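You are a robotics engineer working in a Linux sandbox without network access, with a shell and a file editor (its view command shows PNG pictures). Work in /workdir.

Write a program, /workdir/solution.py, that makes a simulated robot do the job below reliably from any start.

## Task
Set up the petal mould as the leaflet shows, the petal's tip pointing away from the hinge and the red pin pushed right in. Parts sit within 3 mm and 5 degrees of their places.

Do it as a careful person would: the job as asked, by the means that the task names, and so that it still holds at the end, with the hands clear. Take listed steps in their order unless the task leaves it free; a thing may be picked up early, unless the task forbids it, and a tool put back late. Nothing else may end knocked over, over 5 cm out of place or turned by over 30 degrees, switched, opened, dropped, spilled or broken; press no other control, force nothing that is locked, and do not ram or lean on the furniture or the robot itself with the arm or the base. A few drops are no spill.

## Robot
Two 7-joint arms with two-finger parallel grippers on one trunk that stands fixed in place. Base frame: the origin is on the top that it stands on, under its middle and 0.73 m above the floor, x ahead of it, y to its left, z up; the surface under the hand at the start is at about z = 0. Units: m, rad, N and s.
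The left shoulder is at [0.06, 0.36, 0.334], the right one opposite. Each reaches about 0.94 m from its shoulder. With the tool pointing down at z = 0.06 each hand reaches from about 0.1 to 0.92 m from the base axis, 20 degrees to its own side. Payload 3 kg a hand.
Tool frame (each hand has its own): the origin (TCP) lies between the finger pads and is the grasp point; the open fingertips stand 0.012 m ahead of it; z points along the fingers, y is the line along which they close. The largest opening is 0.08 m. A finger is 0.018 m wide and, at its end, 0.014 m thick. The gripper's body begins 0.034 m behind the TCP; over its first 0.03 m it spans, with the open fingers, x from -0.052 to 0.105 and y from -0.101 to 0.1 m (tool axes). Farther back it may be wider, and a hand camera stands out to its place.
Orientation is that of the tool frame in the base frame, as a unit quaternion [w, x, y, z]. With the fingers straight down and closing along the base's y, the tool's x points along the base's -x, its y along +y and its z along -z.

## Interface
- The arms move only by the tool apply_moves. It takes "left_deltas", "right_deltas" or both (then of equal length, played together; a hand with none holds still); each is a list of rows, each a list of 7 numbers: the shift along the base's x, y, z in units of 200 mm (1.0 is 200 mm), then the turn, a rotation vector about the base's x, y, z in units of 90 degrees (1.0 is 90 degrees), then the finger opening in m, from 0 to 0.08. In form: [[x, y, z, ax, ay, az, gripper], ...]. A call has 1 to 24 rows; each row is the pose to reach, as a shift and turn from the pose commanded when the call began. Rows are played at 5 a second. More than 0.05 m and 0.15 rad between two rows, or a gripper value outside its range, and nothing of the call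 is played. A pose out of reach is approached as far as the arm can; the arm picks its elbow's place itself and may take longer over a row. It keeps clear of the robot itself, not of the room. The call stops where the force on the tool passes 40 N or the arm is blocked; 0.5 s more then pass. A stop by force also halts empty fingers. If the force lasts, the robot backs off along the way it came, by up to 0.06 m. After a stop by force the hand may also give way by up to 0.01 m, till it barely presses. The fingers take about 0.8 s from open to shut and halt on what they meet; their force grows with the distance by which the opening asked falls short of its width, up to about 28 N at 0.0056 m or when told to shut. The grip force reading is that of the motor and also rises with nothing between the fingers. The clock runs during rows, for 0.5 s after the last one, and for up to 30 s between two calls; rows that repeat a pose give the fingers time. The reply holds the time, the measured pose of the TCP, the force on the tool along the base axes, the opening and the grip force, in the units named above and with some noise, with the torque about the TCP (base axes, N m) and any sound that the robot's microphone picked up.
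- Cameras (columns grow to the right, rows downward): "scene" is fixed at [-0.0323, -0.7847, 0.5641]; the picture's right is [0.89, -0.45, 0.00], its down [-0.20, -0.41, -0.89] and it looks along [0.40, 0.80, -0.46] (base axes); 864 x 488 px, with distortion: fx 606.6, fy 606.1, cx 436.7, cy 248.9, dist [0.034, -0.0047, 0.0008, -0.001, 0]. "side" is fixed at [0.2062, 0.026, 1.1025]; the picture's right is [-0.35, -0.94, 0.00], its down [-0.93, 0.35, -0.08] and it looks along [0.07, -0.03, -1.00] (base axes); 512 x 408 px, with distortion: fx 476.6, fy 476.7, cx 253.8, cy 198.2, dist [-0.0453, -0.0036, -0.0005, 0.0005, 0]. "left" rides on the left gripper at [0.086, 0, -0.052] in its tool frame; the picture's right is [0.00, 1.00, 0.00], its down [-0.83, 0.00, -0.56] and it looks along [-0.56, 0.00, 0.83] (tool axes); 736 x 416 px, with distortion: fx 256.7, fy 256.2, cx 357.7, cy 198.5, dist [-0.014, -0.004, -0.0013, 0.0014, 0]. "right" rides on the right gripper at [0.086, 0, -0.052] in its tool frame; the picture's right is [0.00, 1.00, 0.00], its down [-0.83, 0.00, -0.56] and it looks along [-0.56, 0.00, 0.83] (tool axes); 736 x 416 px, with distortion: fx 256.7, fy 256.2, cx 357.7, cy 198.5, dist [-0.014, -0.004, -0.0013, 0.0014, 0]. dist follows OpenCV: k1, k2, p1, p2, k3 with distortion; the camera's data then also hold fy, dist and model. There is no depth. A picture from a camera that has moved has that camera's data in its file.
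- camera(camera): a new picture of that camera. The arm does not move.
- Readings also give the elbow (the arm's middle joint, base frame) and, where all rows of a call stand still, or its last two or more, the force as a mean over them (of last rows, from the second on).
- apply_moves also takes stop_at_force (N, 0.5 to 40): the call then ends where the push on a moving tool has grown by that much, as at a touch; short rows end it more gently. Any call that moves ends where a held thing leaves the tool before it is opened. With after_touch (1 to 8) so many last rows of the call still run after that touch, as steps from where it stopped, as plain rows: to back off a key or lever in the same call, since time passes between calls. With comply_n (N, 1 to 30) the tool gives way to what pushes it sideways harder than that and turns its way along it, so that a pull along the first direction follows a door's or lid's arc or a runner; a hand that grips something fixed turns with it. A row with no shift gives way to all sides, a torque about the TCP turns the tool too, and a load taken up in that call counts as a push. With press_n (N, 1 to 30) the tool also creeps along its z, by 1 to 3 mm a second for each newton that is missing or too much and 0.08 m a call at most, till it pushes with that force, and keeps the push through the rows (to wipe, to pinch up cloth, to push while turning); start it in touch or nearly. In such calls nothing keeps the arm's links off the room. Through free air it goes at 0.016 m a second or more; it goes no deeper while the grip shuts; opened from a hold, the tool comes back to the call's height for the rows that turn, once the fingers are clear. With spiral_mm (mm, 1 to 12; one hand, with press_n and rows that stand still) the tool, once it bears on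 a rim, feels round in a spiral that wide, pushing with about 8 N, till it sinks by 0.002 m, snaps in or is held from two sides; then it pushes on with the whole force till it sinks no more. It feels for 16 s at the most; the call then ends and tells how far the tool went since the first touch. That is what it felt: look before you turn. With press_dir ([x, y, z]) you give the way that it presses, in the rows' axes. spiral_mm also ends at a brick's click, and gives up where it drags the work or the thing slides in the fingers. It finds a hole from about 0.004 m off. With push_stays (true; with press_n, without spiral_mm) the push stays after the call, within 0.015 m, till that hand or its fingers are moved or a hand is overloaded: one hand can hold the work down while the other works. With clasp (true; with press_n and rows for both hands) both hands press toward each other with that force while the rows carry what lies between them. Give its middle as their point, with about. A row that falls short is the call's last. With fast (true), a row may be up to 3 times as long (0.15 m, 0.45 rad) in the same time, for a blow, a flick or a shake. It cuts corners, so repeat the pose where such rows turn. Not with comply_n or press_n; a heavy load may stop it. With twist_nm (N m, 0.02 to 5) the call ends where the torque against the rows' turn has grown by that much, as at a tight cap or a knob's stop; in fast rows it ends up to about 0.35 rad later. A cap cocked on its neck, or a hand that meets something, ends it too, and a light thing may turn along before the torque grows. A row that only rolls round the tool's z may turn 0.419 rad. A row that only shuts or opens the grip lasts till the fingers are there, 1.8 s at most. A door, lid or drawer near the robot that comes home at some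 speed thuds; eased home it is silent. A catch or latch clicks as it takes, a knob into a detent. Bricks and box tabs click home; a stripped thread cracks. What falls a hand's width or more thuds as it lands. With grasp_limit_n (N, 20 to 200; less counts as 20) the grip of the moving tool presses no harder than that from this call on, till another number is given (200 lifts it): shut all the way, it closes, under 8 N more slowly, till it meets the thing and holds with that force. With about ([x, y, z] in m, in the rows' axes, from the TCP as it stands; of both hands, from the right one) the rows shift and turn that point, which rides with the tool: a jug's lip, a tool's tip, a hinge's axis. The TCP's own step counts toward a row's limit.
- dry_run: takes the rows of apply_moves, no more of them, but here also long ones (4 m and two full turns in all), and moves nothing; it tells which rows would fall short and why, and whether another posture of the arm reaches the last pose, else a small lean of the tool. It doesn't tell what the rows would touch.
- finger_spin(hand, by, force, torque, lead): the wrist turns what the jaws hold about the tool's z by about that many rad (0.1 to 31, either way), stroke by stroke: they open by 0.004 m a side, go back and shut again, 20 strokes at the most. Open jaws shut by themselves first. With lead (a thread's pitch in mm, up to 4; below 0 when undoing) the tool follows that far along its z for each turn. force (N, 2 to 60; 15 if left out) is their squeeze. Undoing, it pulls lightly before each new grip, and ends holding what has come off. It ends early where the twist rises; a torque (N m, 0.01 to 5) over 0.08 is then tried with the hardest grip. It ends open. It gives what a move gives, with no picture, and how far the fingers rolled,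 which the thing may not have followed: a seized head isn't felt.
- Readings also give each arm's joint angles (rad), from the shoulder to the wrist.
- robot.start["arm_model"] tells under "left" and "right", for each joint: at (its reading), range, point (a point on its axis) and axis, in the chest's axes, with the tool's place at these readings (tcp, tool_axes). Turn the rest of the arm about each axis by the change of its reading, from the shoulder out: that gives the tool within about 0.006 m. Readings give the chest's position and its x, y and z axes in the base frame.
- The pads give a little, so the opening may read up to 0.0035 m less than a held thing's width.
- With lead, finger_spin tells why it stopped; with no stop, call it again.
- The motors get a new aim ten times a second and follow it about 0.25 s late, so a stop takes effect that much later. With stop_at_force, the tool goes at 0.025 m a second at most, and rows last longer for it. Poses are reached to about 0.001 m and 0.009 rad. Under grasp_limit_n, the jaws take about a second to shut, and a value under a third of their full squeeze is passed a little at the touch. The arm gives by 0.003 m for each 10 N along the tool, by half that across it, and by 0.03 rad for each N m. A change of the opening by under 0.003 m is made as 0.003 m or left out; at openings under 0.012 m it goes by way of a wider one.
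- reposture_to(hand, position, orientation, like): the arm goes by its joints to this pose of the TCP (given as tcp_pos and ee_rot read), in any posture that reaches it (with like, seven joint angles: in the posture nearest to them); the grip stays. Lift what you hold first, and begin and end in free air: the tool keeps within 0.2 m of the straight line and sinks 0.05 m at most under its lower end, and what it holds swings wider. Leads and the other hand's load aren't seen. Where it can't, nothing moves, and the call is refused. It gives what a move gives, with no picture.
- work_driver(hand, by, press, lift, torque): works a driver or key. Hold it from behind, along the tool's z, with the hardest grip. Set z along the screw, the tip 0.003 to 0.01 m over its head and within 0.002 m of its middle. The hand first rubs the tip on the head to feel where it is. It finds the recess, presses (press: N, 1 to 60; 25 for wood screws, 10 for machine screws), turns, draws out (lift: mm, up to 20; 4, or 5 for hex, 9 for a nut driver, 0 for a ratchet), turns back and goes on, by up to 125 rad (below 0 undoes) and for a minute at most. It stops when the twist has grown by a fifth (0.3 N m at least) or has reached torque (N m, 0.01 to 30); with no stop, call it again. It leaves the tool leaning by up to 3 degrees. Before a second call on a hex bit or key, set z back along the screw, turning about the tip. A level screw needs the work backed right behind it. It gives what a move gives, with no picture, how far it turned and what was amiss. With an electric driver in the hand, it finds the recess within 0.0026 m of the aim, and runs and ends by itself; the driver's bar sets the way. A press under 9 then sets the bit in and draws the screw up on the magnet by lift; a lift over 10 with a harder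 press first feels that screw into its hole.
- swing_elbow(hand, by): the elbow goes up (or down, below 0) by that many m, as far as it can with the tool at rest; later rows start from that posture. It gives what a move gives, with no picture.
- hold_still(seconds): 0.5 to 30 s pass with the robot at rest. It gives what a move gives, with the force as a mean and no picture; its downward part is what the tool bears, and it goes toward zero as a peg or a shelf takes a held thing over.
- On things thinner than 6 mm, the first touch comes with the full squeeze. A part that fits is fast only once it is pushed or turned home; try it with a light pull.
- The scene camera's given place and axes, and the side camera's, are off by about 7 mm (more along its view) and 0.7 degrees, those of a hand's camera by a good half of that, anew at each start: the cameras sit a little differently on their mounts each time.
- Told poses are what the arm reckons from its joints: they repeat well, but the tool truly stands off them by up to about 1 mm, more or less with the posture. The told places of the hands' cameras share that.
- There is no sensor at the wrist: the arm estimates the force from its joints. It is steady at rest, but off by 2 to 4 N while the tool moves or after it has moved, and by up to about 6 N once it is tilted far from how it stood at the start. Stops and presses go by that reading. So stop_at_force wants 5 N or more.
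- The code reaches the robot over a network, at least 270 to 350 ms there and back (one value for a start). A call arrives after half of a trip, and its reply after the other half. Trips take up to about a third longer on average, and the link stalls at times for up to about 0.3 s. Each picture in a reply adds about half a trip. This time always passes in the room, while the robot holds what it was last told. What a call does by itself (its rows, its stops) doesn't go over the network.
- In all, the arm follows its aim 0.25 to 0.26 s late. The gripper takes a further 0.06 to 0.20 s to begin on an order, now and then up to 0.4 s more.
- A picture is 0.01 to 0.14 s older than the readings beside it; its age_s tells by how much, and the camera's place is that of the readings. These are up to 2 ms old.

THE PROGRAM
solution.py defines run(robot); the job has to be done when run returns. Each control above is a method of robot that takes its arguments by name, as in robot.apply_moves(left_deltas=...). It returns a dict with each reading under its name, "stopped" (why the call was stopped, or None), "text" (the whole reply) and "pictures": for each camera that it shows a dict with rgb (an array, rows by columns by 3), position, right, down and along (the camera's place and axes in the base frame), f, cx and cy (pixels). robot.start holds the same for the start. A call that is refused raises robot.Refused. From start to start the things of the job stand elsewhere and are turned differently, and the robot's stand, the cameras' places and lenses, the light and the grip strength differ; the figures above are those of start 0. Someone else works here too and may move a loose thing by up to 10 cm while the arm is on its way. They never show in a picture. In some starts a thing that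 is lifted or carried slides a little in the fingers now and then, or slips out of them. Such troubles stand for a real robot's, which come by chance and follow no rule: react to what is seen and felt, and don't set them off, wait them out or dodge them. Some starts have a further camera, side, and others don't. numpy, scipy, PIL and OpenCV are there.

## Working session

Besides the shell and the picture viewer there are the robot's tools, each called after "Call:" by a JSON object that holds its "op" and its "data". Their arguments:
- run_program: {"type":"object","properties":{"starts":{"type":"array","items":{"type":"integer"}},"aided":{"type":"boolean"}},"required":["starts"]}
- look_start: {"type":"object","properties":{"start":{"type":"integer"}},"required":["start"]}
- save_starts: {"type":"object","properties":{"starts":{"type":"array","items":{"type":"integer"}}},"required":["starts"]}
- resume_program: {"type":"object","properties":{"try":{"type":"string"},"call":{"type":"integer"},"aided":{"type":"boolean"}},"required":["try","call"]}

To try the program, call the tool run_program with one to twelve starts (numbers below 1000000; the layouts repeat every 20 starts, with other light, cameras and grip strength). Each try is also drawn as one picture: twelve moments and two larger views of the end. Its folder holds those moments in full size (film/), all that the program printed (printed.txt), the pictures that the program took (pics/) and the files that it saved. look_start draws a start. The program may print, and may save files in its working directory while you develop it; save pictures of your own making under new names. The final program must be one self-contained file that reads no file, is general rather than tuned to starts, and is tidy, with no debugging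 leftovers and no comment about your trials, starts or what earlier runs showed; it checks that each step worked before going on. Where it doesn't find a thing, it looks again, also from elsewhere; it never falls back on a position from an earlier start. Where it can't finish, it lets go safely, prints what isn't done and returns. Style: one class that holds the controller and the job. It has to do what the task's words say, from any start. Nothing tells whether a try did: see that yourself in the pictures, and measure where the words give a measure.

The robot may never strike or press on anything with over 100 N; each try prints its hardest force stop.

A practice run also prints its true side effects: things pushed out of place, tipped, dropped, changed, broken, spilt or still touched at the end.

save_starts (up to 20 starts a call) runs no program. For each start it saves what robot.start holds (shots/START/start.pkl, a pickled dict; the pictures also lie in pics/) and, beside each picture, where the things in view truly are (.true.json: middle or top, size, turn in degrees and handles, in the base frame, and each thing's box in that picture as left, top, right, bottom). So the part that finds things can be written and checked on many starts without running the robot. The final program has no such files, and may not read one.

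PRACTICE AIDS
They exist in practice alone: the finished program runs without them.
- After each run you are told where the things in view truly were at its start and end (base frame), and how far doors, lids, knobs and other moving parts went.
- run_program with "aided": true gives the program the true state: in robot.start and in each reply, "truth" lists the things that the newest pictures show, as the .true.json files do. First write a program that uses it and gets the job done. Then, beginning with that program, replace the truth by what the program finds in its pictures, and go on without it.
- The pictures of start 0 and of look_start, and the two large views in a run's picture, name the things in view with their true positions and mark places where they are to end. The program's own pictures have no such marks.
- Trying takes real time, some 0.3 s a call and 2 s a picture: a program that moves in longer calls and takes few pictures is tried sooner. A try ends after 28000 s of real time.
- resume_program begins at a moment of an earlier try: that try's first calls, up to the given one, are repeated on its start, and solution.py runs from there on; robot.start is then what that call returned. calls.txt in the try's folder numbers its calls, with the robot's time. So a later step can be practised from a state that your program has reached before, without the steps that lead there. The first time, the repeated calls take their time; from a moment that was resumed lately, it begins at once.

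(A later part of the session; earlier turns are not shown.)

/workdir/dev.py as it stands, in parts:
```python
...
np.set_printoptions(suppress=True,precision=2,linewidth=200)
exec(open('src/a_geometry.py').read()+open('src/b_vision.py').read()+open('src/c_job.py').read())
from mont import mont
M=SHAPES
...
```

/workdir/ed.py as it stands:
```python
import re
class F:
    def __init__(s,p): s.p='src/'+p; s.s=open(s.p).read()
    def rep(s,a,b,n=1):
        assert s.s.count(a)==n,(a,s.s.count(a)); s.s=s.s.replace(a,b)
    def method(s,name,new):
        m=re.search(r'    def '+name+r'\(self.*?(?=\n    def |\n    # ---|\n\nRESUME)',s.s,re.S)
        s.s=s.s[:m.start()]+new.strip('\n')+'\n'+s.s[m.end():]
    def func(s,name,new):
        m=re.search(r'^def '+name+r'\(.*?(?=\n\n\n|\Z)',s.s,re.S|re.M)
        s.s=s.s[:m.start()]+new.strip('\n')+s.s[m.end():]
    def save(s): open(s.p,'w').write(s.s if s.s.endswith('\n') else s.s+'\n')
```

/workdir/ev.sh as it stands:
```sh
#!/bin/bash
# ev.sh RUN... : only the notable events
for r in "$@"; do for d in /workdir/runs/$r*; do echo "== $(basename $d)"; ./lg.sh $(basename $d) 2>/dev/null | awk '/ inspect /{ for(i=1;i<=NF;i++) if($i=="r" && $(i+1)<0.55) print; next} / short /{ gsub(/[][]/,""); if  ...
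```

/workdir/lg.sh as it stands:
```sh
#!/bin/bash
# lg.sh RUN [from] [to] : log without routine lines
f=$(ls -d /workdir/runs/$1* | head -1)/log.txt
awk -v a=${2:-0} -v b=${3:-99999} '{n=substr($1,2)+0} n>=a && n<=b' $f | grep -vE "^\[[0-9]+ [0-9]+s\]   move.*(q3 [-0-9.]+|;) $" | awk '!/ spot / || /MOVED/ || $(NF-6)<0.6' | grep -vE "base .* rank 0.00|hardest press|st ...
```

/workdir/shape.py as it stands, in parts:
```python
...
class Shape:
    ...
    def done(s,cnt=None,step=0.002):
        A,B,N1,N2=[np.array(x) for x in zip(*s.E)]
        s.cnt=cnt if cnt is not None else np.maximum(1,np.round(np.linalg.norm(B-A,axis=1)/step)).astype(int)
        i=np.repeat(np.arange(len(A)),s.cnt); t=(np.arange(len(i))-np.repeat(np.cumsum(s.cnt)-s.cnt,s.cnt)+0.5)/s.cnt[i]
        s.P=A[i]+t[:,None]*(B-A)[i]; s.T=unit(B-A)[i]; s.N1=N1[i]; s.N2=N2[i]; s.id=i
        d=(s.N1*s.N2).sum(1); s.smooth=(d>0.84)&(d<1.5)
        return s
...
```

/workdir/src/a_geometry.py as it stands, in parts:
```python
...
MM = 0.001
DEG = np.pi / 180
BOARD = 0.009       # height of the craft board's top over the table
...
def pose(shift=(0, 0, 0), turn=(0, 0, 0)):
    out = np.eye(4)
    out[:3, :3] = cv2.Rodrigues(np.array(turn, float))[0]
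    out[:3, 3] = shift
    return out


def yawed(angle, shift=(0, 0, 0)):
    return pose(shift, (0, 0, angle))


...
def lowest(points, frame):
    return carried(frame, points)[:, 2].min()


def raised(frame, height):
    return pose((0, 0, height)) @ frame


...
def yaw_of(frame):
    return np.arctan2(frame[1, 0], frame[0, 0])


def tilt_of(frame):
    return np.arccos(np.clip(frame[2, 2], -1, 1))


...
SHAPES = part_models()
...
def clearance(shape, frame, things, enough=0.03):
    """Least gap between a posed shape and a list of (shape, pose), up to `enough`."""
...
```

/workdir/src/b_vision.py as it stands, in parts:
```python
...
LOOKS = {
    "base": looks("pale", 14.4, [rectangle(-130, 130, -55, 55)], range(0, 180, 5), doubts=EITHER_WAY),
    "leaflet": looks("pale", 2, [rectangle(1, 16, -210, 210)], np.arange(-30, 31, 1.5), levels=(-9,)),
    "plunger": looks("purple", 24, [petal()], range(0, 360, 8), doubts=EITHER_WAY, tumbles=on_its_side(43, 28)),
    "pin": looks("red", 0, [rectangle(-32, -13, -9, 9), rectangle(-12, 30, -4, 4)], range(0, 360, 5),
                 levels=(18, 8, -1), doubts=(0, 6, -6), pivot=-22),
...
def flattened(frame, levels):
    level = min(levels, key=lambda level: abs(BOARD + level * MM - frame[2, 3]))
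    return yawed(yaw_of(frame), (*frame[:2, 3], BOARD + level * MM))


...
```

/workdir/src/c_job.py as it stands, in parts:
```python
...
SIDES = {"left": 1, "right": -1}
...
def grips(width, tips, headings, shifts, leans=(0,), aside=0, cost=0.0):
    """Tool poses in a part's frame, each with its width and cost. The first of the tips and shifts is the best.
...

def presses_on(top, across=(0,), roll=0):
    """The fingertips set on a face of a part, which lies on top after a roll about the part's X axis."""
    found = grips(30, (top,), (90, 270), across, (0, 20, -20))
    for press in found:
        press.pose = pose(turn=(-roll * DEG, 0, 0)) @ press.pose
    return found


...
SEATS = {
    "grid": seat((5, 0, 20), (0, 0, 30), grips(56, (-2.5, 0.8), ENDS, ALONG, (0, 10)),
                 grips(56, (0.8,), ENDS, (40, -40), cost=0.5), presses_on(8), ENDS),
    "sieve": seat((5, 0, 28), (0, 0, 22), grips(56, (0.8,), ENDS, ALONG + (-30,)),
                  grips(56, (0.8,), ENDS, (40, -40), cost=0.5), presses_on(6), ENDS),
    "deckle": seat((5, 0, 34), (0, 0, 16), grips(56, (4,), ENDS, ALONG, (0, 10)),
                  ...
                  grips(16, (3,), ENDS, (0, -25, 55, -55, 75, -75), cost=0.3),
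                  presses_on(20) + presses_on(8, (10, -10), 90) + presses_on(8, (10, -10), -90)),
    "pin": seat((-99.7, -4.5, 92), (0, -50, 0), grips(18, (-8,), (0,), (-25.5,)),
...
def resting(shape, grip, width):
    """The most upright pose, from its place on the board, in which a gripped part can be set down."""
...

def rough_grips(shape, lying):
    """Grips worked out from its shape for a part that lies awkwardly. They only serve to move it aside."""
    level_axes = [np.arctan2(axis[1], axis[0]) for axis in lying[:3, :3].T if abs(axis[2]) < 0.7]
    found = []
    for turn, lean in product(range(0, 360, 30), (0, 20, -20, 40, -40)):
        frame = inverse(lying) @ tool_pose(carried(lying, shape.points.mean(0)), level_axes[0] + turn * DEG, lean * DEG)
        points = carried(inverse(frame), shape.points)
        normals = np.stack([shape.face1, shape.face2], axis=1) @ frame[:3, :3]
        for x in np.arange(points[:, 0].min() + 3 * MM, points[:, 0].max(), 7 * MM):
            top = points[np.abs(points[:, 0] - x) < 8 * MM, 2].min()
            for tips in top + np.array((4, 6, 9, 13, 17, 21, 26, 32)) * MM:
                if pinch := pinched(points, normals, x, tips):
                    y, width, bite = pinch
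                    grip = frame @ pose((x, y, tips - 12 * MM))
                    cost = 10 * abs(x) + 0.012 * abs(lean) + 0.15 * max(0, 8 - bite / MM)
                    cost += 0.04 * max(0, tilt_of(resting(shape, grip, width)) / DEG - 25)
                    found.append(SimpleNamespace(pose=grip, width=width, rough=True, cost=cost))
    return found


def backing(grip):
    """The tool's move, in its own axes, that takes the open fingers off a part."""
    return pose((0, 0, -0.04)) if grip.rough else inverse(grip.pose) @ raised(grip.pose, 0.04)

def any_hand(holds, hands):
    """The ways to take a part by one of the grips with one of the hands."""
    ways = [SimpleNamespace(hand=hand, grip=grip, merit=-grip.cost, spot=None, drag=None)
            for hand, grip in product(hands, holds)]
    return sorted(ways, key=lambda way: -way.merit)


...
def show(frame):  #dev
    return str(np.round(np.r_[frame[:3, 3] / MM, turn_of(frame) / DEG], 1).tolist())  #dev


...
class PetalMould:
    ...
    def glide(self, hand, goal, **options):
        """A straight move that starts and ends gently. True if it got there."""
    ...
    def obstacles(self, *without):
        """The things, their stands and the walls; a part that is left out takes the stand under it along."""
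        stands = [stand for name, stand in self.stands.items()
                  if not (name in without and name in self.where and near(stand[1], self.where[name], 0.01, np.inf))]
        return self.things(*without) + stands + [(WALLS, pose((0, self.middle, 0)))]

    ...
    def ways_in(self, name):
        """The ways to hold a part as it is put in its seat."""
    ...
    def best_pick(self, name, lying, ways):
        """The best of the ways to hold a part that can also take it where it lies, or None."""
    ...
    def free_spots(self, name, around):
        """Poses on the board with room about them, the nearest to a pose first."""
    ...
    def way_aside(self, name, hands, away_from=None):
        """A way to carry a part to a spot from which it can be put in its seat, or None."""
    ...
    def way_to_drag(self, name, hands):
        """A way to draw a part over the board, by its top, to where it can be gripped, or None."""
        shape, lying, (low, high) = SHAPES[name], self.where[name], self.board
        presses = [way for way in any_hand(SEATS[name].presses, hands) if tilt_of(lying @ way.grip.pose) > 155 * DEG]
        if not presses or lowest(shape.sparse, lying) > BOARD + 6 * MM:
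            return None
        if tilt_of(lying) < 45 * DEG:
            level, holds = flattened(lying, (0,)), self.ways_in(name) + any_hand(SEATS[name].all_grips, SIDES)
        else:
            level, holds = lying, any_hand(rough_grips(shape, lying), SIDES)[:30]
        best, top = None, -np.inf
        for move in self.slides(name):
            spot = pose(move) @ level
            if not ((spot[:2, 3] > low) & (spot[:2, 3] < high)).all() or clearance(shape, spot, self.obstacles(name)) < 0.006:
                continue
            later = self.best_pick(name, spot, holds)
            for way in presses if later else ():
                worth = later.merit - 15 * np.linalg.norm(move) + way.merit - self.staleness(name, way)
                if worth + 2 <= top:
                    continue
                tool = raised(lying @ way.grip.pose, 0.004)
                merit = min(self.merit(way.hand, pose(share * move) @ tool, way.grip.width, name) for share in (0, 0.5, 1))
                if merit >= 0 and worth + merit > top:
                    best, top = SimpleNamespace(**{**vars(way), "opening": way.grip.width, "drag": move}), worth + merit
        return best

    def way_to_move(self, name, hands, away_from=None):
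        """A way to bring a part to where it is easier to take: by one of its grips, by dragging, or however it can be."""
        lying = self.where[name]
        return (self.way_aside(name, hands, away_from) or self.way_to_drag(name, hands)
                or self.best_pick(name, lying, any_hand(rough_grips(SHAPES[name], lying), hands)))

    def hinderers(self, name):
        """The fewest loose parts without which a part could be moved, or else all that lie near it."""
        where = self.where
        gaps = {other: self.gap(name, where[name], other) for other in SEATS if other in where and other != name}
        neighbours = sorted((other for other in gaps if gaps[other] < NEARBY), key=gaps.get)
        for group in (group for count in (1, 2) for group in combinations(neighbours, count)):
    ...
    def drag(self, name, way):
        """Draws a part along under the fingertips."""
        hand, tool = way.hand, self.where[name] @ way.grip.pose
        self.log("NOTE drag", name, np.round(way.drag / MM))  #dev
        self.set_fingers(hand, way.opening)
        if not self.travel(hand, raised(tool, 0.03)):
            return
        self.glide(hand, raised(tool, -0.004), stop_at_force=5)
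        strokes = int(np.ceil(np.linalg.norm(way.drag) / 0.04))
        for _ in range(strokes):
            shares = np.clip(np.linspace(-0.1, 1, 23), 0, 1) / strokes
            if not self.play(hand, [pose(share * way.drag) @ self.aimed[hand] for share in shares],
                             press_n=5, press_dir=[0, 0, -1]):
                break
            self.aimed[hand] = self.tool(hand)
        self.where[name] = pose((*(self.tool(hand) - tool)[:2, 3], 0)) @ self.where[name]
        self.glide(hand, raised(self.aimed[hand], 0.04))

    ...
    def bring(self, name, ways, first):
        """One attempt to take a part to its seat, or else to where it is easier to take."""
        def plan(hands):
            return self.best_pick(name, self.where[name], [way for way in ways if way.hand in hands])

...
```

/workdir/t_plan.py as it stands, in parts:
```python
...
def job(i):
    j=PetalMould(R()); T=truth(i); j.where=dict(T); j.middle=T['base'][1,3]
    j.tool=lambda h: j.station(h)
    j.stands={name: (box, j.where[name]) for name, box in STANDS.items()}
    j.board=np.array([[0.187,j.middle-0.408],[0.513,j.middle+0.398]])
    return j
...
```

Call:
{"op": "run_program", "data": {"starts": [84,87,89,90,91]}}

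```text
start 84: the program ran to its end; ended at 635 s after 298 calls; force stops 0; side effects: none; picture: runs/023_start84/film.png
truly, at the start (base frame, m): drain grid middle [0.365, 0.32, 0.023], turned -90.0 degrees; wire sieve plate middle [0.365, -0.26, 0.022], turned -90.0 degrees; petal deckle middle [0.469, 0.322, 0.019], turned 100.0 degrees; petal plunger middle [0.424, 0.127, 0.033], turned -64.0 degrees; press lever middle [0.447, -0.333, 0.03], turned 106.0 degrees; hinge pin middle [0.452, -0.07, 0.027], turned -90.0 degrees; iron weight middle [0.389, -0.128, 0.022], turned -14.0 degrees; petal mould leaflet middle [0.625, 0.03, 0.133], turned -90.0 degrees
truly, at the end (base frame, m): drain grid middle [0.275, 0.031, 0.033], turned 90.0 degrees; wire sieve plate middle [0.275, 0.03, 0.04], turned -90.0 degrees; petal deckle middle [0.276, 0.031, 0.053], turned -90.0 degrees; petal plunger middle [0.276, 0.03, 0.067], turned -91.0 degrees; press lever middle [0.274, 0.043, 0.112], turned -90.0 degrees; hinge pin middle [0.27, 0.135, 0.102], turned -90.0 degrees; iron weight middle [0.275, -0.051, 0.123], turned -104.0 degrees; mould base middle [0.275, 0.035, 0.063], turned -90.0 degrees; blue craft board middle [0.35, 0.03, 0.014], turned -90.0 degrees; petal mould leaflet middle [0.625, 0.03, 0.133], turned -90.0 degrees

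start 87: the program ran to its end; ended at 563 s after 275 calls; force stops 0; side effects: none; picture: runs/023_start87/film.png
truly, at the start (base frame, m): drain grid middle [0.365, 0.32, 0.023], turned -90.0 degrees; wire sieve plate middle [0.365, -0.26, 0.022], turned -90.0 degrees; petal deckle middle [0.498, 0.392, 0.019], turned -46.0 degrees; petal plunger middle [0.439, 0.075, 0.033], turned 55.0 degrees; press lever middle [0.479, -0.334, 0.03], turned 93.0 degrees; hinge pin middle [0.452, -0.07, 0.027], turned -90.0 degrees; iron weight middle [0.431, 0.24, 0.022], turned -94.0 degrees; petal mould leaflet middle [0.625, 0.03, 0.133], turned -90.0 degrees; blue craft board middle [0.35, 0.03, 0.014], turned -90.0 degrees; mould base middle [0.275, 0.035, 0.063], turned -90.0 degrees
truly, at the end (base frame, m): drain grid middle [0.275, 0.03, 0.033], turned -90.0 degrees; wire sieve plate middle [0.275, 0.03, 0.04], turned -90.0 degrees; petal deckle middle [0.275, 0.03, 0.053], turned -90.0 degrees; petal plunger middle [0.276, 0.03, 0.067], turned -90.0 degrees; press lever middle [0.275, 0.042, 0.112], turned -90.0 degrees; hinge pin middle [0.27, 0.134, 0.102], turned -90.0 degrees; iron weight middle [0.275, -0.05, 0.123], turned -173.0 degrees; mould base middle [0.275, 0.035, 0.063], turned -90.0 degrees; blue craft board middle [0.35, 0.03, 0.014], turned -90.0 degrees; petal mould leaflet middle [0.625, 0.03, 0.133], turned -90.0 degrees

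start 89: the program ran to its end; ended at 655 s after 327 calls; force stops 0; side effects: none; picture: runs/023_start89/film.png
truly, at the start (base frame, m): drain grid middle [0.365, 0.32, 0.023], turned -90.0 degrees; wire sieve plate middle [0.365, -0.26, 0.022], turned -90.0 degrees; petal deckle middle [0.512, 0.379, 0.019], turned -45.0 degrees; petal plunger middle [0.408, 0.165, 0.033], turned 69.0 degrees; press lever middle [0.527, -0.308, 0.029], turned 2.0 degrees; hinge pin middle [0.452, -0.07, 0.027], turned -90.0 degrees; iron weight middle [0.402, -0.146, 0.022], turned 74.0 degrees; petal mould leaflet middle [0.625, 0.03, 0.133], turned -90.0 degrees; blue craft board middle [0.35, 0.03, 0.014], turned -90.0 degrees; mould base middle [0.275, 0.035, 0.063], turned -90.0 degrees
truly, at the end (base frame, m): drain grid middle [0.275, 0.03, 0.033], turned 90.0 degrees; wire sieve plate middle [0.274, 0.031, 0.04], turned 90.0 degrees; petal deckle middle [0.275, 0.031, 0.053], turned -90.0 degrees; petal plunger middle [0.275, 0.03, 0.067], turned -90.0 degrees; press lever middle [0.275, 0.043, 0.112], turned -90.0 degrees; hinge pin middle [0.27, 0.135, 0.102], turned -90.0 degrees; iron weight middle [0.275, -0.05, 0.123], turned -17.0 degrees; mould base middle [0.275, 0.035, 0.063], turned -90.0 degrees; blue craft board middle [0.35, 0.03, 0.014], turned -90.0 degrees; petal mould leaflet middle [0.625, 0.03, 0.133], turned -90.0 degrees

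start 90: the program ran to its end; ended at 798 s after 376 calls; force stops 0; side effects: none; picture: runs/023_start90/film.png
truly, at the start (base frame, m): drain grid middle [0.365, 0.32, 0.023], turned -90.0 degrees; wire sieve plate middle [0.365, -0.26, 0.022], turned -90.0 degrees; petal deckle middle [0.484, 0.333, 0.019], turned 143.0 degrees; petal plunger middle [0.446, 0.16, 0.033], turned -170.0 degrees; press lever middle [0.465, -0.247, 0.03], turned -90.0 degrees; hinge pin middle [0.452, -0.07, 0.027], turned -90.0 degrees; iron weight middle [0.38, 0.038, 0.022], turned 165.0 degrees; petal mould leaflet middle [0.625, 0.03, 0.133], turned -90.0 degrees; blue craft board middle [0.35, 0.03, 0.014], turned -90.0 degrees; mould base middle [0.275, 0.035, 0.063], turned -90.0 degrees
truly, at the end (base frame, m): drain grid middle [0.275, 0.03, 0.033], turned -90.0 degrees; wire sieve plate middle [0.275, 0.029, 0.04], turned -90.0 degrees; petal deckle middle [0.275, 0.03, 0.053], turned -90.0 degrees; petal plunger middle [0.275, 0.03, 0.067], turned -89.0 degrees; press lever middle [0.275, 0.043, 0.112], turned -90.0 degrees; hinge pin middle [0.27, 0.134, 0.102], turned -90.0 degrees; iron weight middle [0.275, -0.05, 0.123], turned 88.0 degrees; mould base middle [0.275, 0.035, 0.063], turned -90.0 degrees; blue craft board middle [0.35, 0.03, 0.014], turned -90.0 degrees; petal mould leaflet middle [0.625, 0.03, 0.133], turned -90.0 degrees

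start 91: the program ran to its end; ended at 1426 s after 531 calls; force stops 1, the hardest at 40 N; side effects: none; picture: runs/023_start91/film.png
truly, at the start (base frame, m): drain grid middle [0.365, 0.32, 0.023], turned -90.0 degrees; wire sieve plate middle [0.365, -0.26, 0.022], turned -90.0 degrees; petal deckle middle [0.49, 0.38, 0.019], turned 39.0 degrees; petal plunger middle [0.45, 0.052, 0.033], turned 33.0 degrees; press lever middle [0.463, -0.307, 0.03], turned 91.0 degrees; hinge pin middle [0.452, -0.07, 0.027], turned -90.0 degrees; iron weight middle [0.41, -0.137, 0.022], turned 121.0 degrees; petal mould leaflet middle [0.63, 0.005, 0.133], turned -90.0 degrees; blue craft board middle [0.35, 0.03, 0.014], turned -90.0 degrees; mould base middle [0.275, 0.035, 0.063], turned -90.0 degrees
truly, at the end (base frame, m): drain grid middle [0.275, 0.031, 0.033], turned -90.0 degrees; wire sieve plate middle [0.275, 0.03, 0.04], turned -90.0 degrees; petal deckle middle [0.275, 0.03, 0.053], turned -90.0 degrees; petal plunger middle [0.276, 0.03, 0.067], turned -90.0 degrees; press lever middle [0.434, -0.358, 0.017], turned -60.0 degrees; hinge pin middle [0.451, -0.07, 0.027], turned -89.0 degrees; iron weight middle [0.41, -0.137, 0.022], turned 121.0 degrees; mould base middle [0.275, 0.035, 0.063], turned -90.0 degrees; blue craft board middle [0.35, 0.03, 0.014], turned -90.0 degrees; petal mould leaflet middle [0.63, 0.005, 0.133], turned -90.0 degrees
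Stopped: the lever could not be put in. Not in place: lever, pin, weight
```

```bash
cd /workdir; ./ev.sh 023_start91 | tail -70; for s in 84 87 89 90; do echo $s $(./ev.sh 023_start$s | grep -c "left the") $(./ev.sh 023_start$s | grep -E "TEXT|no way|looking|ROUGH|drag" | wc -l); done; grep -h calibrated runs/023*/log.txt | cut -d' ' -f4-
```

```text
198 NOTE dropping lever
206 spot lever [395,-72,14,37,-104,-105] r 0.80 M
206 NOTE study lever
210 spot lever [382,-58,16,-37,103,-105] r 0.56 M
210 way lever right [93,-6,40,-84,-84,-58] 0.024 0.94 ROUGH
214 spot lever [395,-74,16,37,-104,-104] r 0.83 M
214 way lever right [4,13,10,-20,116,-116] 0.036 0.54 ROUGH
218 way lever right [7,16,10,89,15,15] 0.036 0.4 ROUGH
223 spot lever [395,-73,17,37,-105,-103] r 0.47 e 0.90 c 0.64 s 0.99 
229 aside lever False
229 NOTE put aside lever [0,0,35,51,19,0] [440,-252,9,0,0,-120]
241 spot lever [422,-241,15,-55,83,-86] r 0.61 M
241 NOTE study lever
245 spot lever [440,-249,17,57,-86,-85] r 0.44 M
249 NOTE drag lever [ 67. -88.   0.]
253 move right 23 [460,-267,21,176,-35,0] w 0.0302 force on the tool passed its limit at 40 
259 spot lever [422,-241,15,-55,83,-86] r 0.60 M
259 NOTE study lever
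264 spot lever [440,-249,16,57,-86,-85] r 0.79 M
273 NOTE drag lever [ 67. -87.   0.]
285 spot lever [501,-325,16,58,-87,-85] r 0.83 M
285 NOTE study lever
289 way lever right [16,13,9,87,16,15] 0.036 0.38 ROUGH
300 aside lever False
300 NOTE put aside lever [0,0,35,51,-18,0] [500,-272,9,0,0,-90]
312 spot lever [496,-277,16,67,-75,-73] r 0.87 M
312 NOTE study lever
318 spot lever [476,-274,16,71,63,65] r 0.55 M
318 way lever right [4,13,10,-20,117,-115] 0.036 0.66 ROUGH
330 aside lever False
330 NOTE put aside lever [0,0,29,42,15,0] [460,-292,9,0,0,120]
341 spot lever [478,-282,16,82,-46,-44] r 0.83 M
341 NOTE study lever
351 NOTE drag lever [-14. -26.   0.]
361 spot lever [440,-310,15,-79,44,-46] r 0.66 M
361 NOTE study lever
365 spot lever [458,-298,16,81,-46,-44] r 0.76 M
369 NOTE drag lever [-26. -16.   0.]
379 spot lever [414,-326,16,-80,44,-45] r 0.59 M
379 NOTE study lever
383 spot lever [431,-315,16,82,-45,-45] r 0.73 M
387 NOTE drag lever [ 26. -43.   0.]
398 spot lever [452,-346,12,83,-48,-43] r 0.70 M
398 NOTE study lever
406 NOTE drag lever [51. 32.  0.]
417 spot lever [434,-356,15,-82,45,-45] r 0.61 M
417 NOTE study lever
421 spot lever [451,-345,16,82,-45,-45] r 0.72 M
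425 NOTE drag lever [51. 32.  0.]
436 spot lever [459,-341,15,-80,43,-44] r 0.61 M
436 NOTE study lever
440 spot lever [475,-330,16,83,-44,-43] r 0.74 M
444 NOTE drag lever [-8. -6.  0.]
454 spot lever [459,-341,15,-80,43,-44] r 0.61 M
454 NOTE study lever
459 spot lever [475,-331,16,82,-43,-44] r 0.75 M
464 NOTE drag lever [-8. -6.  0.]
474 spot lever [451,-346,16,-80,43,-44] r 0.59 M
474 NOTE study lever
478 spot lever [468,-336,16,83,-44,-43] r 0.74 M
482 NOTE drag lever [-8. -6.  0.]
492 spot lever [467,-346,10,93,-48,-41] r 0.75 M
492 NOTE study lever
497 spot lever [460,-342,16,82,-44,-44] r 0.79 M
502 NOTE drag lever [-8. -5.  0.]
512 spot lever [433,-357,16,-78,45,-47] r 0.56 M
512 NOTE study lever
516 spot lever [450,-347,16,81,-47,-46] r 0.79 M
520 NOTE drag lever [52. 30.  0.]
531 spot lever [451,-348,14,83,-49,-44] r 0.59 M
84 0 0
87 1 0
89 0 1
90 0 1
left [3.8, -2.8, 9.1, -0.1, 0.1, -0.3] [274.5, 35.3, 9.0, -0.0, -0.0, -90.0] 0.84
right [7.2, 0.2, 9.6, -0.3, 0.1, 0.9] [274.1, 35.2, 9.0, -0.0, -0.0, -90.1] 0.86
left [-2.3, 4.0, -6.2, -0.1, 0.4, 0.2] [274.1, 35.3, 9.0, -0.0, -0.0, -90.1] 0.86
right [3.9, -2.0, -7.4, 0.0, 0.3, -0.1] [274.9, 35.0, 9.0, -0.0, -0.0, -90.0] 0.87
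left [-2.1, 1.2, -1.3, 0.1, 0.3, -0.2] [273.8, 35.2, 9.0, 0.0, 0.0, -90.0] 0.85
right [0.8, -1.1, 1.7, -0.0, 0.3, -0.2] [274.7, 35.3, 9.0, 0.0, 0.0, -89.9] 0.83
left [-2.7, -1.5, -2.8, -0.0, 0.2, 0.0] [275.5, 34.0, 9.0, -0.0, -0.0, -90.0] 0.84
right [-1.0, 2.3, -8.8, 0.2, 0.1, 0.1] [275.9, 35.1, 9.0, 0.0, 0.0, -90.0] 0.84
left [0.1, 1.0, 1.1, 0.3, -0.2, -0.2] [273.8, 34.9, 9.0, -0.0, -0.0, -90.0] 0.83
right [1.5, -2.3, -0.2, -0.4, -0.6, -0.1] [274.1, 34.5, 9.0, -0.0, -0.0, -90.0] 0.84
```

```bash
cd /workdir && for s in 84 87 89 90; do echo $s $(grep -c "NOTE dropping" runs/023_start$s/log.txt); done; sed -n '/^\[223 /,/^\[259 /p' runs/023_start91/log.txt | sed -E 's/ q \[.*elbow \[[^]]*\]//; s/err \[[^]]*\]//' | cut -c1-190; sed -n '/def lever/,/^$/p;/"lever"/p' src/a_geometry.py; sed -n '/^SHAPES/,/^}/p' src/a_geometry.py
```

```text
84 4
87 3
89 3
90 4
[223 502s] spot lever 223 [395.3, -73.9, 17.3, 37.7, -105.8, -103.4] rank 0.47 e 0.90 c 0.64 s 0.99 
[224 521s]   move right 1 [395.8, -74.3, 99.8, 57.5, -160.6, 5.3]  F [-0.7, 2.0, 2.1] w 0.0359 ; 
[225 523s]   move right 5 [386.3, -67.3, 67.5, 54.0, -151.3, 10.0]  F [-1.4, 3.1, 2.0] w 0.0359 ; 
[226 526s]   move right 5 [375.7, -75.8, 30.2, 54.0, -151.3, 10.0]  F [-2.2, 2.4, 2.3] w 0.0359 ; 
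[227 526s] check 227 [0.3, -0.6, 0.1, 0.1, 0.0, -0.3] rank 0.79 e 0.90 c 1.00 s 0.60
[228 528s]   move right 1 [375.7, -75.7, 30.3, 54.0, -151.3, 10.0]  F [-2.0, 2.5, 2.4] w 0.0192 ; 
[229 529s]   move right 4 [375.5, -75.7, 50.0, 54.0, -151.3, 10.0]  F [-2.1, 1.5, 1.2] w 0.0192 ; 
[229 529s] aside lever False
[229 529s] NOTE put aside lever [0.0, 0.0, 35.5, 51.2, 19.1, 0.0] [440.0, -252.5, 9.0, -0.0, -0.0, -120.0]
[230 535s]   move right 4 [376.4, -75.4, 79.8, 54.0, -151.3, 10.0]  F [-2.3, 2.2, 0.2] w 0.0192 ; 
[231 538s]   move right 11 [431.2, -271.1, 81.4, 98.2, -116.0, -38.2]  F [-4.2, 1.9, 1.2] w 0.0192 ; 
[232 538s] held 232 slid [-0.6, 1.4, 0.6, -0.0, 0.2, 0.3] rank 0.76 e 0.92 c 1.00 s 0.47
[233 540s]   move right 4 [433.0, -271.6, 75.9, 99.1, -115.8, -38.2]  F [-2.6, 3.0, 2.6] w 0.0192 ; 
[234 542s]   move right 4 [433.3, -271.3, 55.7, 98.8, -115.8, -38.0]  F [-0.9, 3.5, 5.0] w 0.0192 ; 
[235 543s]   move right 1 [433.3, -271.9, 54.6, 98.9, -115.7, -38.5]  F [-2.5, 2.2, 2.9] w 0.0312 ; 
[236 545s]   move right 5 [432.9, -271.9, 94.7, 98.9, -115.7, -38.5]  F [-1.9, 3.2, 2.4] w 0.0312 ; 
[237 547s]   move right 7 [433.0, -271.5, 210.0, 98.9, -115.7, -38.5]  F [-1.2, 1.8, 2.4] w 0.0312 ; 
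[238 550s]   reposture right [-0.1, -0.2, -0.0, -0.0, -0.1, 0.1] q [0.39, -0.46, -0.15, 2.63, 0.0, 1.22, 0.26] ; 
[239 552s]   move right 1 [380.1, -273.5, 279.9, -0.0, -164.9, -0.0]  F [-0.6, 2.3, 2.5] w 0.0801 ; 
[241 552s] spot lever 241 [422.4, -241.4, 15.5, -55.2, 83.5, -86.2] rank 0.61 e 0.92 c 0.76 s 0.99 MOVED
[241 552s] state saved
[241 552s] NOTE study lever
[242 561s]   move right 17 [372.0, -240.6, 100.8, 122.0, -122.0, 10.7]  F [-0.6, 1.2, 3.3] w 0.0801 ; 
[244 564s]   move right 5 [421.9, -241.2, 100.5, 121.9, -121.9, 10.7]  F [-1.8, 2.9, 1.5] w 0.0801 ; 
[245 564s] spot lever 245 [440.4, -249.0, 17.0, 57.8, -86.6, -85.1] rank 0.44 e 0.84 c 0.64 s 0.87 MOVED
[245 564s] way lever right [0.0, 20.0, -10.0, 69.3, 69.3, -69.3] 0.03 -0.0 
[246 586s]   move right 13 [420.9, -294.5, 99.9, 173.9, -34.5, 15.3]  F [-0.5, 1.7, 1.2] w 0.0801 ; 
[248 588s]   move right 5 [440.1, -248.4, 100.1, 173.9, -34.5, 15.3]  F [0.3, 1.6, 1.2] w 0.0801 ; 
[249 588s] spot lever 249 [440.7, -249.4, 16.9, 57.3, -85.9, -85.6] rank 0.80 e 0.90 c 1.00 s 0.99 
[249 588s] NOTE drag lever [ 67. -88.   0.]
[250 594s]   move right 1 [440.1, -248.6, 100.1, 173.9, -34.5, 15.3]  F [0.3, 1.5, 1.3] w 0.0302 ; 
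[251 596s]   move right 5 [449.4, -252.5, 66.8, -176.2, 35.2, -0.9]  F [-0.8, 2.4, 0.4] w 0.0302 ; 
[252 599s]   move right 5 [449.3, -253.1, 32.7, -176.3, 35.2, -0.9]  F [-0.6, 1.5, 0.1] w 0.0302 ; 
[253 602s]   move right 23 [460.7, -267.7, 21.7, 176.4, -35.6, 0.5]  F [-0.3, 2.6, -0.5] w 0.0302 ; stopped in row 15 (right hand): the force on the tool passed its limit at 40 N (the readin
[254 604s]   move right 5 [460.7, -267.7, 60.8, -176.3, 35.6, -0.5]  F [-1.0, 1.6, 1.1] w 0.0302 ; 
[255 607s]   move right 8 [460.3, -267.5, 209.8, -176.3, 35.6, -0.5]  F [-0.7, 1.4, 1.7] w 0.0302 ; 
[256 612s]   reposture right [0.4, 0.3, 0.0, 0.1, -0.2, 0.2] q [0.38, -0.46, -0.14, 2.64, 0.0, 1.21, 0.26] ; 
[257 613s]   move right 1 [379.7, -273.0, 280.0, -0.2, -165.2, 0.3]  F [-1.1, 1.5, 2.0] w 0.0801 ; 
[259 613s] spot lever 259 [422.6, -241.8, 15.3, -55.2, 83.6, -86.1] rank 0.60 e 0.92 c 0.76 s 0.99 MOVED
        "lever": model([prism(rectangle(-106, 106, -8, 8), 0, 20), turned([(10, 4), (39, 4), (42, 2.2)], (93, 0), 2, 16)],
SHAPES = part_models()


def finger_boxes(opening):
    """Tip and shank of both fingers, in mm in the tool's frame."""
    half = opening / MM / 2
    return [(-x, x, side * (half + near), side * (half + far), z0, z1) for side in (1, -1)
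            for x, near, far, z0, z1 in ((9.5, 0, 14.5, -8, 12), (11, 3, 21, -20, -8), (11, 8, 28, -36, -20))]


@lru_cache
def hand_model(opening):
    body, camera, wrist = (-52, 36, -102, 102, -110, -34), (30, 112, -20, 20, -95, -40), (-65, 65, -65, 65, -260, -110)
    return block(body, camera, wrist, *finger_boxes(opening))


def box_distance(shape, points):
    beyond = np.abs(points[:, None] - shape.box_middle) - shape.box_half
    plan = beyond[..., :2] + shape.box_round[:, None]
    across = np.linalg.norm(np.maximum(plan, 0), axis=2) + np.minimum(plan.max(2), 0) - shape.box_round
    both = np.stack([across, beyond[..., 2]], axis=2)
    return (np.linalg.norm(np.maximum(both, 0), axis=2) + np.minimum(both.max(2), 0)).min()


def clearance(shape, frame, things, enough=0.03):
    """Least gap between a posed shape and a list of (shape, pose), up to `enough`."""
    gap = enough
    for other, where in things:
        between = inverse(where) @ frame
        if np.linalg.norm(between[:3, 3]) > shape.reach + other.reach + gap:
            continue
        for a, b, into in ((shape, other, between), (other, shape, inverse(between))):
            points = carried(into, a.sparse)
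            low, high = (b.box_middle - b.box_half).min(0), (b.box_middle + b.box_half).max(0)
            points = points[((points > low - enough) & (points < high + enough)).all(1)]
            if len(points):
                gap = min(gap, box_distance(b, points))
    return gap
```

```bash
cd /workdir && grep -h -A4 "NOTE drag" runs/0*/log.txt | grep -E "move" | awk 'NR%4==3 || NR%4==0' | grep -v " 23 " | sed -E 's/ q \[.*elbow \[[^]]*\]//; s/err \[[^]]*\]//' | cut -c1-170 | head -20; ls runs/023_start91/state*
```

```text
[54 174s]   move left 7 [358.4, 105.5, 125.4, -178.4, 0.9, 22.8]  F [-1.3, -0.7, -0.2] w 0.03 ; 
[55 176s]   move left 5 [358.1, 106.3, 65.0, -178.4, 1.1, 23.2]  F [0.9, 0.8, 1.9] w 0.03 ; 
[77 199s]   move right 5 [357.6, -28.3, 34.3, 0.5, -166.2, 0.7]  F [0.0, -0.4, 3.1] w 0.0298 ; stopped in row 4 (right hand): the force on the tool changed by as much as 
[96 255s]   move right 5 [378.4, -69.6, 27.3, -179.6, 2.0, 0.4]  F [1.1, -1.0, 2.4] w 0.0303 ; stopped in row 5 (right hand): the force on the tool changed by as much as 
[158 403s]   move left 5 [420.7, 208.0, 68.2, -171.8, -31.8, -26.3]  F [-1.5, -1.8, 1.7] w 0.0296 ; stopped in row 5 (left hand): the force on the tool changed by as much
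[252 599s]   move right 5 [449.3, -253.1, 32.7, -176.3, 35.2, -0.9]  F [-0.6, 1.5, 0.1] w 0.0302 ; 
[276 667s]   move right 5 [431.4, -245.5, 37.7, 34.4, 175.5, 0.5]  F [-1.3, 0.2, 2.6] w 0.0302 ; stopped in row 5 (right hand): the force on the tool changed by as much a
[354 883s]   move right 5 [486.6, -277.2, 32.4, -49.5, 172.3, 0.2]  F [-1.4, 2.5, 0.9] w 0.0299 ; 
[372 929s]   move right 5 [466.5, -294.1, 33.0, -49.0, 172.7, 0.5]  F [1.2, 2.0, 1.7] w 0.0299 ; 
[390 978s]   move right 5 [423.5, -320.5, 39.6, 44.0, -155.2, 7.7]  F [0.8, 2.8, 1.6] w 0.0302 ; stopped in row 5 (right hand): the force on the tool changed by as much a
[409 1040s]   move right 5 [442.5, -350.7, 39.7, 44.1, -155.2, 8.0]  F [-2.9, 2.1, 3.9] w 0.0296 ; stopped in row 5 (right hand): the force on the tool changed by as much
[428 1113s]   move right 5 [443.1, -351.1, 39.7, -43.8, 153.6, 8.1]  F [1.1, 1.0, 1.5] w 0.0296 ; stopped in row 5 (right hand): the force on the tool changed by as much 
[447 1170s]   move right 5 [466.9, -335.8, 66.2, -45.9, 152.6, 8.3]  F [-1.4, 1.8, 0.0] w 0.0299 ; stopped in row 2 (right hand): the force on the tool changed by as much
[467 1229s]   move right 5 [467.1, -336.3, 37.4, -51.7, 171.9, 0.2]  F [0.9, 0.1, 2.9] w 0.0299 ; stopped in row 5 (right hand): the force on the tool changed by as much 
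[485 1278s]   move right 5 [475.7, -330.0, 35.7, 46.5, -154.5, 7.9]  F [-2.4, 2.8, 3.3] w 0.0296 ; 
[505 1345s]   move right 5 [469.3, -335.6, 35.1, 45.9, -154.4, 7.7]  F [-1.1, 1.3, 1.9] w 0.0304 ; 
[523 1403s]   move right 5 [459.2, -342.5, 35.8, -41.6, 154.3, 7.5]  F [-0.8, 2.5, 1.3] w 0.0304 ; 
runs/023_start91/state116.pkl
runs/023_start91/state142.pkl
runs/023_start91/state161.pkl
runs/023_start91/state187.pkl
runs/023_start91/state206.pkl
runs/023_start91/state24.pkl
runs/023_start91/state241.pkl
runs/023_start91/state259.pkl
runs/023_start91/state285.pkl
runs/023_start91/state312.pkl
runs/023_start91/state341.pkl
runs/023_start91/state361.pkl
runs/023_start91/state379.pkl
runs/023_start91/state398.pkl
runs/023_start91/state417.pkl
runs/023_start91/state436.pkl
runs/023_start91/state454.pkl
runs/023_start91/state474.pkl
runs/023_start91/state492.pkl
runs/023_start91/state512.pkl
runs/023_start91/state52.pkl
runs/023_start91/state70.pkl
runs/023_start91/state97.pkl
```

```bash
cd /workdir && python3 - <<'E'
from ed import F
f=F('c_job.py')
f.func('presses_on','''
def presses_on(top, across=(0,), roll=0, axis=0):
    """The fingertips set on the face of a part that is on top after a roll about its X axis, raised by `axis`."""
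    found = grips(30, (top,), (90, 270), across, (0, 20, -20))
    for press in found:
        press.pose = pose((0, 0, axis * MM), (-roll * DEG, 0, 0)) @ press.pose
    return found
''')
f.rep('presses_on(8, (10, -10), 90) + presses_on(8, (10, -10), -90)','presses_on(8, roll=90, axis=10) + presses_on(8, roll=-90, axis=10)')
f.rep('''def rough_grips(shape, lying):
    """Grips worked out from its shape for a part that lies awkwardly. They only serve to move it aside."""
''','''def tumbled(shape, frame):
    """True if a part that is let go in this pose may not come to rest upright."""
    return tilt_of(frame) > 0.6 * np.arctan2(shape.points[:, 1].max(), shape.points[:, 2].mean())


def rough_grips(shape, lying):
    """Grips worked out from its shape for a part that lies awkwardly. They only serve to move it aside."""
''')
f.rep('''                    cost = 10 * abs(x) + 0.012 * abs(lean) + 0.15 * max(0, 8 - bite / MM)
                    cost += 0.04 * max(0, tilt_of(resting(shape, grip, width)) / DEG - 25)
                    found.append(SimpleNamespace(pose=grip, width=width, rough=True, cost=cost))
    return found
''','''                    cost = 10 * abs(x) + 0.012 * abs(lean) + 0.15 * max(0, 8 - bite / MM)
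                    found.append(SimpleNamespace(pose=grip, width=width, rough=True, cost=cost))
    return found


def righting(shape, holds):
    """Those of the grips by which a part can be set down upright."""
    return [grip for grip in holds if not tumbled(shape, resting(shape, grip.pose, grip.width))]
''')
f.rep('''        if tilt_of(lying) < 45 * DEG:
            level, holds = flattened(lying, (0,)), self.ways_in(name) + any_hand(SEATS[name].all_grips, SIDES)
        else:
            level, holds = lying, any_hand(rough_grips(shape, lying), SIDES)[:30]
''','''        if tumbled(shape, lying):
            level, holds = lying, any_hand(righting(shape, rough_grips(shape, lying)), SIDES)[:30]
        else:
            level, holds = flattened(lying, (0,)), self.ways_in(name) + any_hand(SEATS[name].all_grips, SIDES)
''')
f.method('way_to_move','''
    def way_to_move(self, name, hands, away_from=None):
        """A way to bring a part to where it is easier to take: by one of its grips, by dragging, or however it can be."""
        shape, lying = SHAPES[name], self.where[name]
        if not tumbled(shape, lying) and (way := self.way_aside(name, hands, away_from) or self.way_to_drag(name, hands)):
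            return way
        holds = rough_grips(shape, lying)
        return (self.best_pick(name, lying, any_hand(righting(shape, holds), hands))
                or tumbled(shape, lying) and self.way_to_drag(name, hands)
                or self.best_pick(name, lying, any_hand(holds, hands)))
''')
f.rep('''        self.glide(hand, raised(tool, -0.004), stop_at_force=5)
        strokes = int(np.ceil(np.linalg.norm(way.drag) / 0.04))
''','''        touched = not self.glide(hand, raised(tool, -0.007), stop_at_force=5)
        strokes = int(np.ceil(np.linalg.norm(way.drag) / 0.04)) if touched else 0
''')
f.save()
E
sed -n 1,140p src/a_geometry.py | grep -n -A6 "def tilt_of\|def lowest\|def yaw_of"; sed -n '/^def part_models/,/^SHAPES/p' src/a_geometry.py
```

```text
44:def lowest(points, frame):
45-    return carried(frame, points)[:, 2].min()
46-
47-
48-def raised(frame, height):
49-    return pose((0, 0, height)) @ frame
50-
--
56:def yaw_of(frame):
57-    return np.arctan2(frame[1, 0], frame[0, 0])
58-
59-
60:def tilt_of(frame):
61-    return np.arccos(np.clip(frame[2, 2], -1, 1))
62-
63-
64-def wrapped(angle):
65-    return (angle + np.pi) % (2 * np.pi) - np.pi
66-
def part_models():
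    plate, up = rectangle(-70, 70, -28, 28), (0, 0, 1)
    slots = [(lifted(rectangle(x - 2.1, x + 2.1, -22, 22), 8), up) for x in np.arange(-6, 7) * 10.36]
    rim = np.arange(-60, 61, 20)
    return {
        "base": base_model(),
        "leaflet": leaflet_model(),
        "grid": model([prism(plate, 0, 8)], slots, [("black", spots(rim, (-25, 25), (8,)))]),
        "sieve": model([prism(plate, 0, 6)], [(lifted(rectangle(-64.2, 64.2, -22.4, 22.4), 6), up)],
                       [("brass", spots(rim, (-25.2, 25.2), (6,))), ("pale", spots(rim, (-12, 12), (6,)))]),
        "deckle": model([prism(plate, 0, 20)], [(lifted(petal(0.85), level), up) for level in (0, 17)],
                        [("beech", spots((-64, -45, 45, 64), (-22, 22), (20,)) + spots((-64, 64), (0,), (20,)))],
                        bore=prism(petal(1.3), -1, 21)),
        "plunger": model([prism(petal(), 0, 24), turned([(10, 9), (48, 9)])], [],
                         [("purple", spots((-48, -35, -20, 20, 35), (-6, 6), (24,)) + [(47, 0, 24), (0, 0, 48)])],
                         [(-55, 55, -10, 10, 0, 24, 4), (-45, 40, -21, 21, 0, 24, 20), (-9, 9, -9, 9, 0, 48, 9)]),
        "lever": model([prism(rectangle(-106, 106, -8, 8), 0, 20), turned([(10, 4), (39, 4), (42, 2.2)], (93, 0), 2, 16)],
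                       [(lifted(circle(4.3, (-92, 10), 16), 8 * a, axis=1), (0, a, 0)) for a in (1, -1)],
                       [("brown", spots(np.arange(-100, 81, 15), (0,), (20,))),
                        ("steel", spots((93,), (0,), (28, 31, 34, 37)))]),
        "pin": model([turned([(-32, 7.5), (-30.9, 8.5), (-29.5, 9), (-12.6, 9)], axis=0),
                      turned([(-20, 4), (28, 4), (32, 1.3)], axis=0, count=16)], [],
                     [("red", spots((-26, -22, -18), (-5, 5), (2,))), ("steel", spots((0, 8, 14), (0,), (0,)))]),
        "weight": model([turned([(0, 22), (25.6, 22)], count=36)], [(lifted(circle(5.3, count=16), 25.6), up)],
                        [("black", lifted(circle(14, count=10), 25.6))], [(-22, 22, -22, 22, 0, 26, 22)]),
    }


SHAPES = part_models()
```

```bash
cd /workdir && cat > t_tum.py <<'E'
"""t_tum.py name count : plans for a part tumbled at random places"""
from t_dig import *
import t_plan
from multiprocessing import Pool
def one(a):
    n,i=a; j=t_plan.job(i%20); rng=np.random.default_rng(i)
    for m in SEATS:
        if m==n: break
        j.seated[m]=SEATS[m].pose; del j.where[m]
    old=j.where.pop(n)
    while True:
        s=rng.uniform(0,0.6); p=old[:2,3]*(1-s)+s*np.array([0.35,j.middle])+rng.normal(size=2)*0.02
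        T=yawed(yaw_of(old)+rng.normal()*0.8,(*p,BOARD))@LOOKS[n].tumbles[rng.integers(len(LOOKS[n].tumbles))]
        T=raised(T,BOARD-lowest(M[n].sparse,T))
        if clearance(M[n],T,j.obstacles())>0.002: break
    j.where[n]=T; out=[]; done=[]; t=time.time()
    def approach(o,plan):
        w=plan(SIDES)
        if w is None: return None
        j.tried.append((o,w))
        if hasattr(w,'spin'): done.append(1); out.append('IN')
        elif w.drag is not None: out.append(f'drag {o}'); T=pose(w.drag)@j.where[o]; j.where[o]=T if tumbled(M[o],T) else flattened(T,(0,))
        elif w.spot is not None: out.append('aside '+o); j.where[o]=w.spot
        else:
            r=resting(M[o],w.grip.pose,w.grip.width); t=j.where[o]@w.grip.pose
            out.append(f'rough {o} w{w.grip.width*1000:.0f} t{180-np.degrees(tilt_of(t)):.0f} rest{np.degrees(tilt_of(r)):.0f} m{w.merit:.1f}')
            S=next(j.free_spots(o,j.where[o])); j.where[o]=S@LOOKS[o].tumbles[0] if tumbled(M[o],r) else S
    j.approach=approach
    for k in range(5):
        j.bring(n,j.ways_in(n),False)
        if done: break
    return f'{i} {np.round(show(T))[[0,1,3]]} '+' | '.join(out)+f' {time.time()-t:.0f}s'
if __name__=='__main__':
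    with Pool(2) as p:
        for s in p.imap(one,[(sys.argv[1],i) for i in range(int(sys.argv[2]))]): print(s,flush=True)
E
timeout 560 python3 t_tum.py lever 16
```

```text
0 [ 443. -268.  -21.] drag lever | rough lever w8 t40 rest10 m-0.5 | IN 7s
1 [ 519. -261.  145.] rough lever w20 t20 rest54 m1.3 | rough lever w20 t0 rest63 m1.7 | rough lever w20 t0 rest63 m1.7 | rough lever w20 t0 rest63 m1.5 | rough lever w8 t40 rest10 m-0.0 32s
2 [ 450. -272.  113.] rough lever w20 t0 rest63 m1.8 | rough lever w20 t0 rest63 m1.7 | rough lever w8 t40 rest10 m0.1 | IN 17s
3 [ 400. -264.   40.] rough lever w20 t0 rest63 m1.8 | drag lever | rough lever w8 t40 rest10 m0.4 | IN 12s
4 [ 409. -304.   75.] drag lever | rough lever w8 t40 rest10 m0.4 | IN 8s
5 [ 450. -204.   83.] rough lever w20 t20 rest54 m1.3 | rough lever w20 t20 rest54 m1.4 | rough lever w20 t0 rest63 m1.8 | rough lever w20 t0 rest63 m1.8 | rough lever w20 t0 rest63 m1.7 33s
6 [ 441. -262.   87.] drag lever | rough lever w8 t40 rest10 m0.4 | IN 9s
7 [ 429. -195.   52.] rough lever w20 t0 rest63 m1.8 | rough lever w20 t0 rest63 m1.8 | rough lever w20 t0 rest63 m1.8 | rough lever w20 t0 rest63 m1.8 | rough lever w20 t0 rest63 m1.7 30s
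8 [ 420. -212.  124.] rough lever w20 t0 rest63 m1.6 | drag lever | rough lever w8 t40 rest10 m0.4 | IN 14s
9 [ 529. -264.   11.] rough lever w20 t20 rest54 m1.6 | rough lever w20 t0 rest63 m1.8 | rough lever w20 t0 rest63 m1.8 | rough lever w20 t0 rest63 m1.6 | rough lever w20 t0 rest63 m1.6 33s
10 [ 375. -103.  -78.] drag lever | rough lever w8 t40 rest10 m0.4 | aside lever | IN 7s
11 [ 453. -261.   82.] rough lever w20 t0 rest63 m1.7 | drag lever | rough lever w8 t40 rest10 m0.4 | IN 13s
12 [ 408. -193.   82.] rough lever w20 t0 rest63 m1.8 | drag lever | rough lever w8 t40 rest10 m0.4 | aside lever | IN 13s
13 [ 385. -156.   -5.] drag lever | rough lever w8 t40 rest10 m-0.5 | IN 7s
14 [ 421. -151.  -43.] rough lever w20 t0 rest63 m1.8 | rough lever w20 t0 rest63 m1.8 | rough lever w20 t0 rest63 m1.8 | rough lever w20 t0 rest63 m1.7 | rough lever w20 t0 rest63 m1.7 30s
15 [ 464. -246.  -26.] rough lever w20 t0 rest63 m1.7 | rough lever w20 t0 rest63 m1.5 | drag lever | rough lever w8 t40 rest10 m0.4 | IN 20s
```

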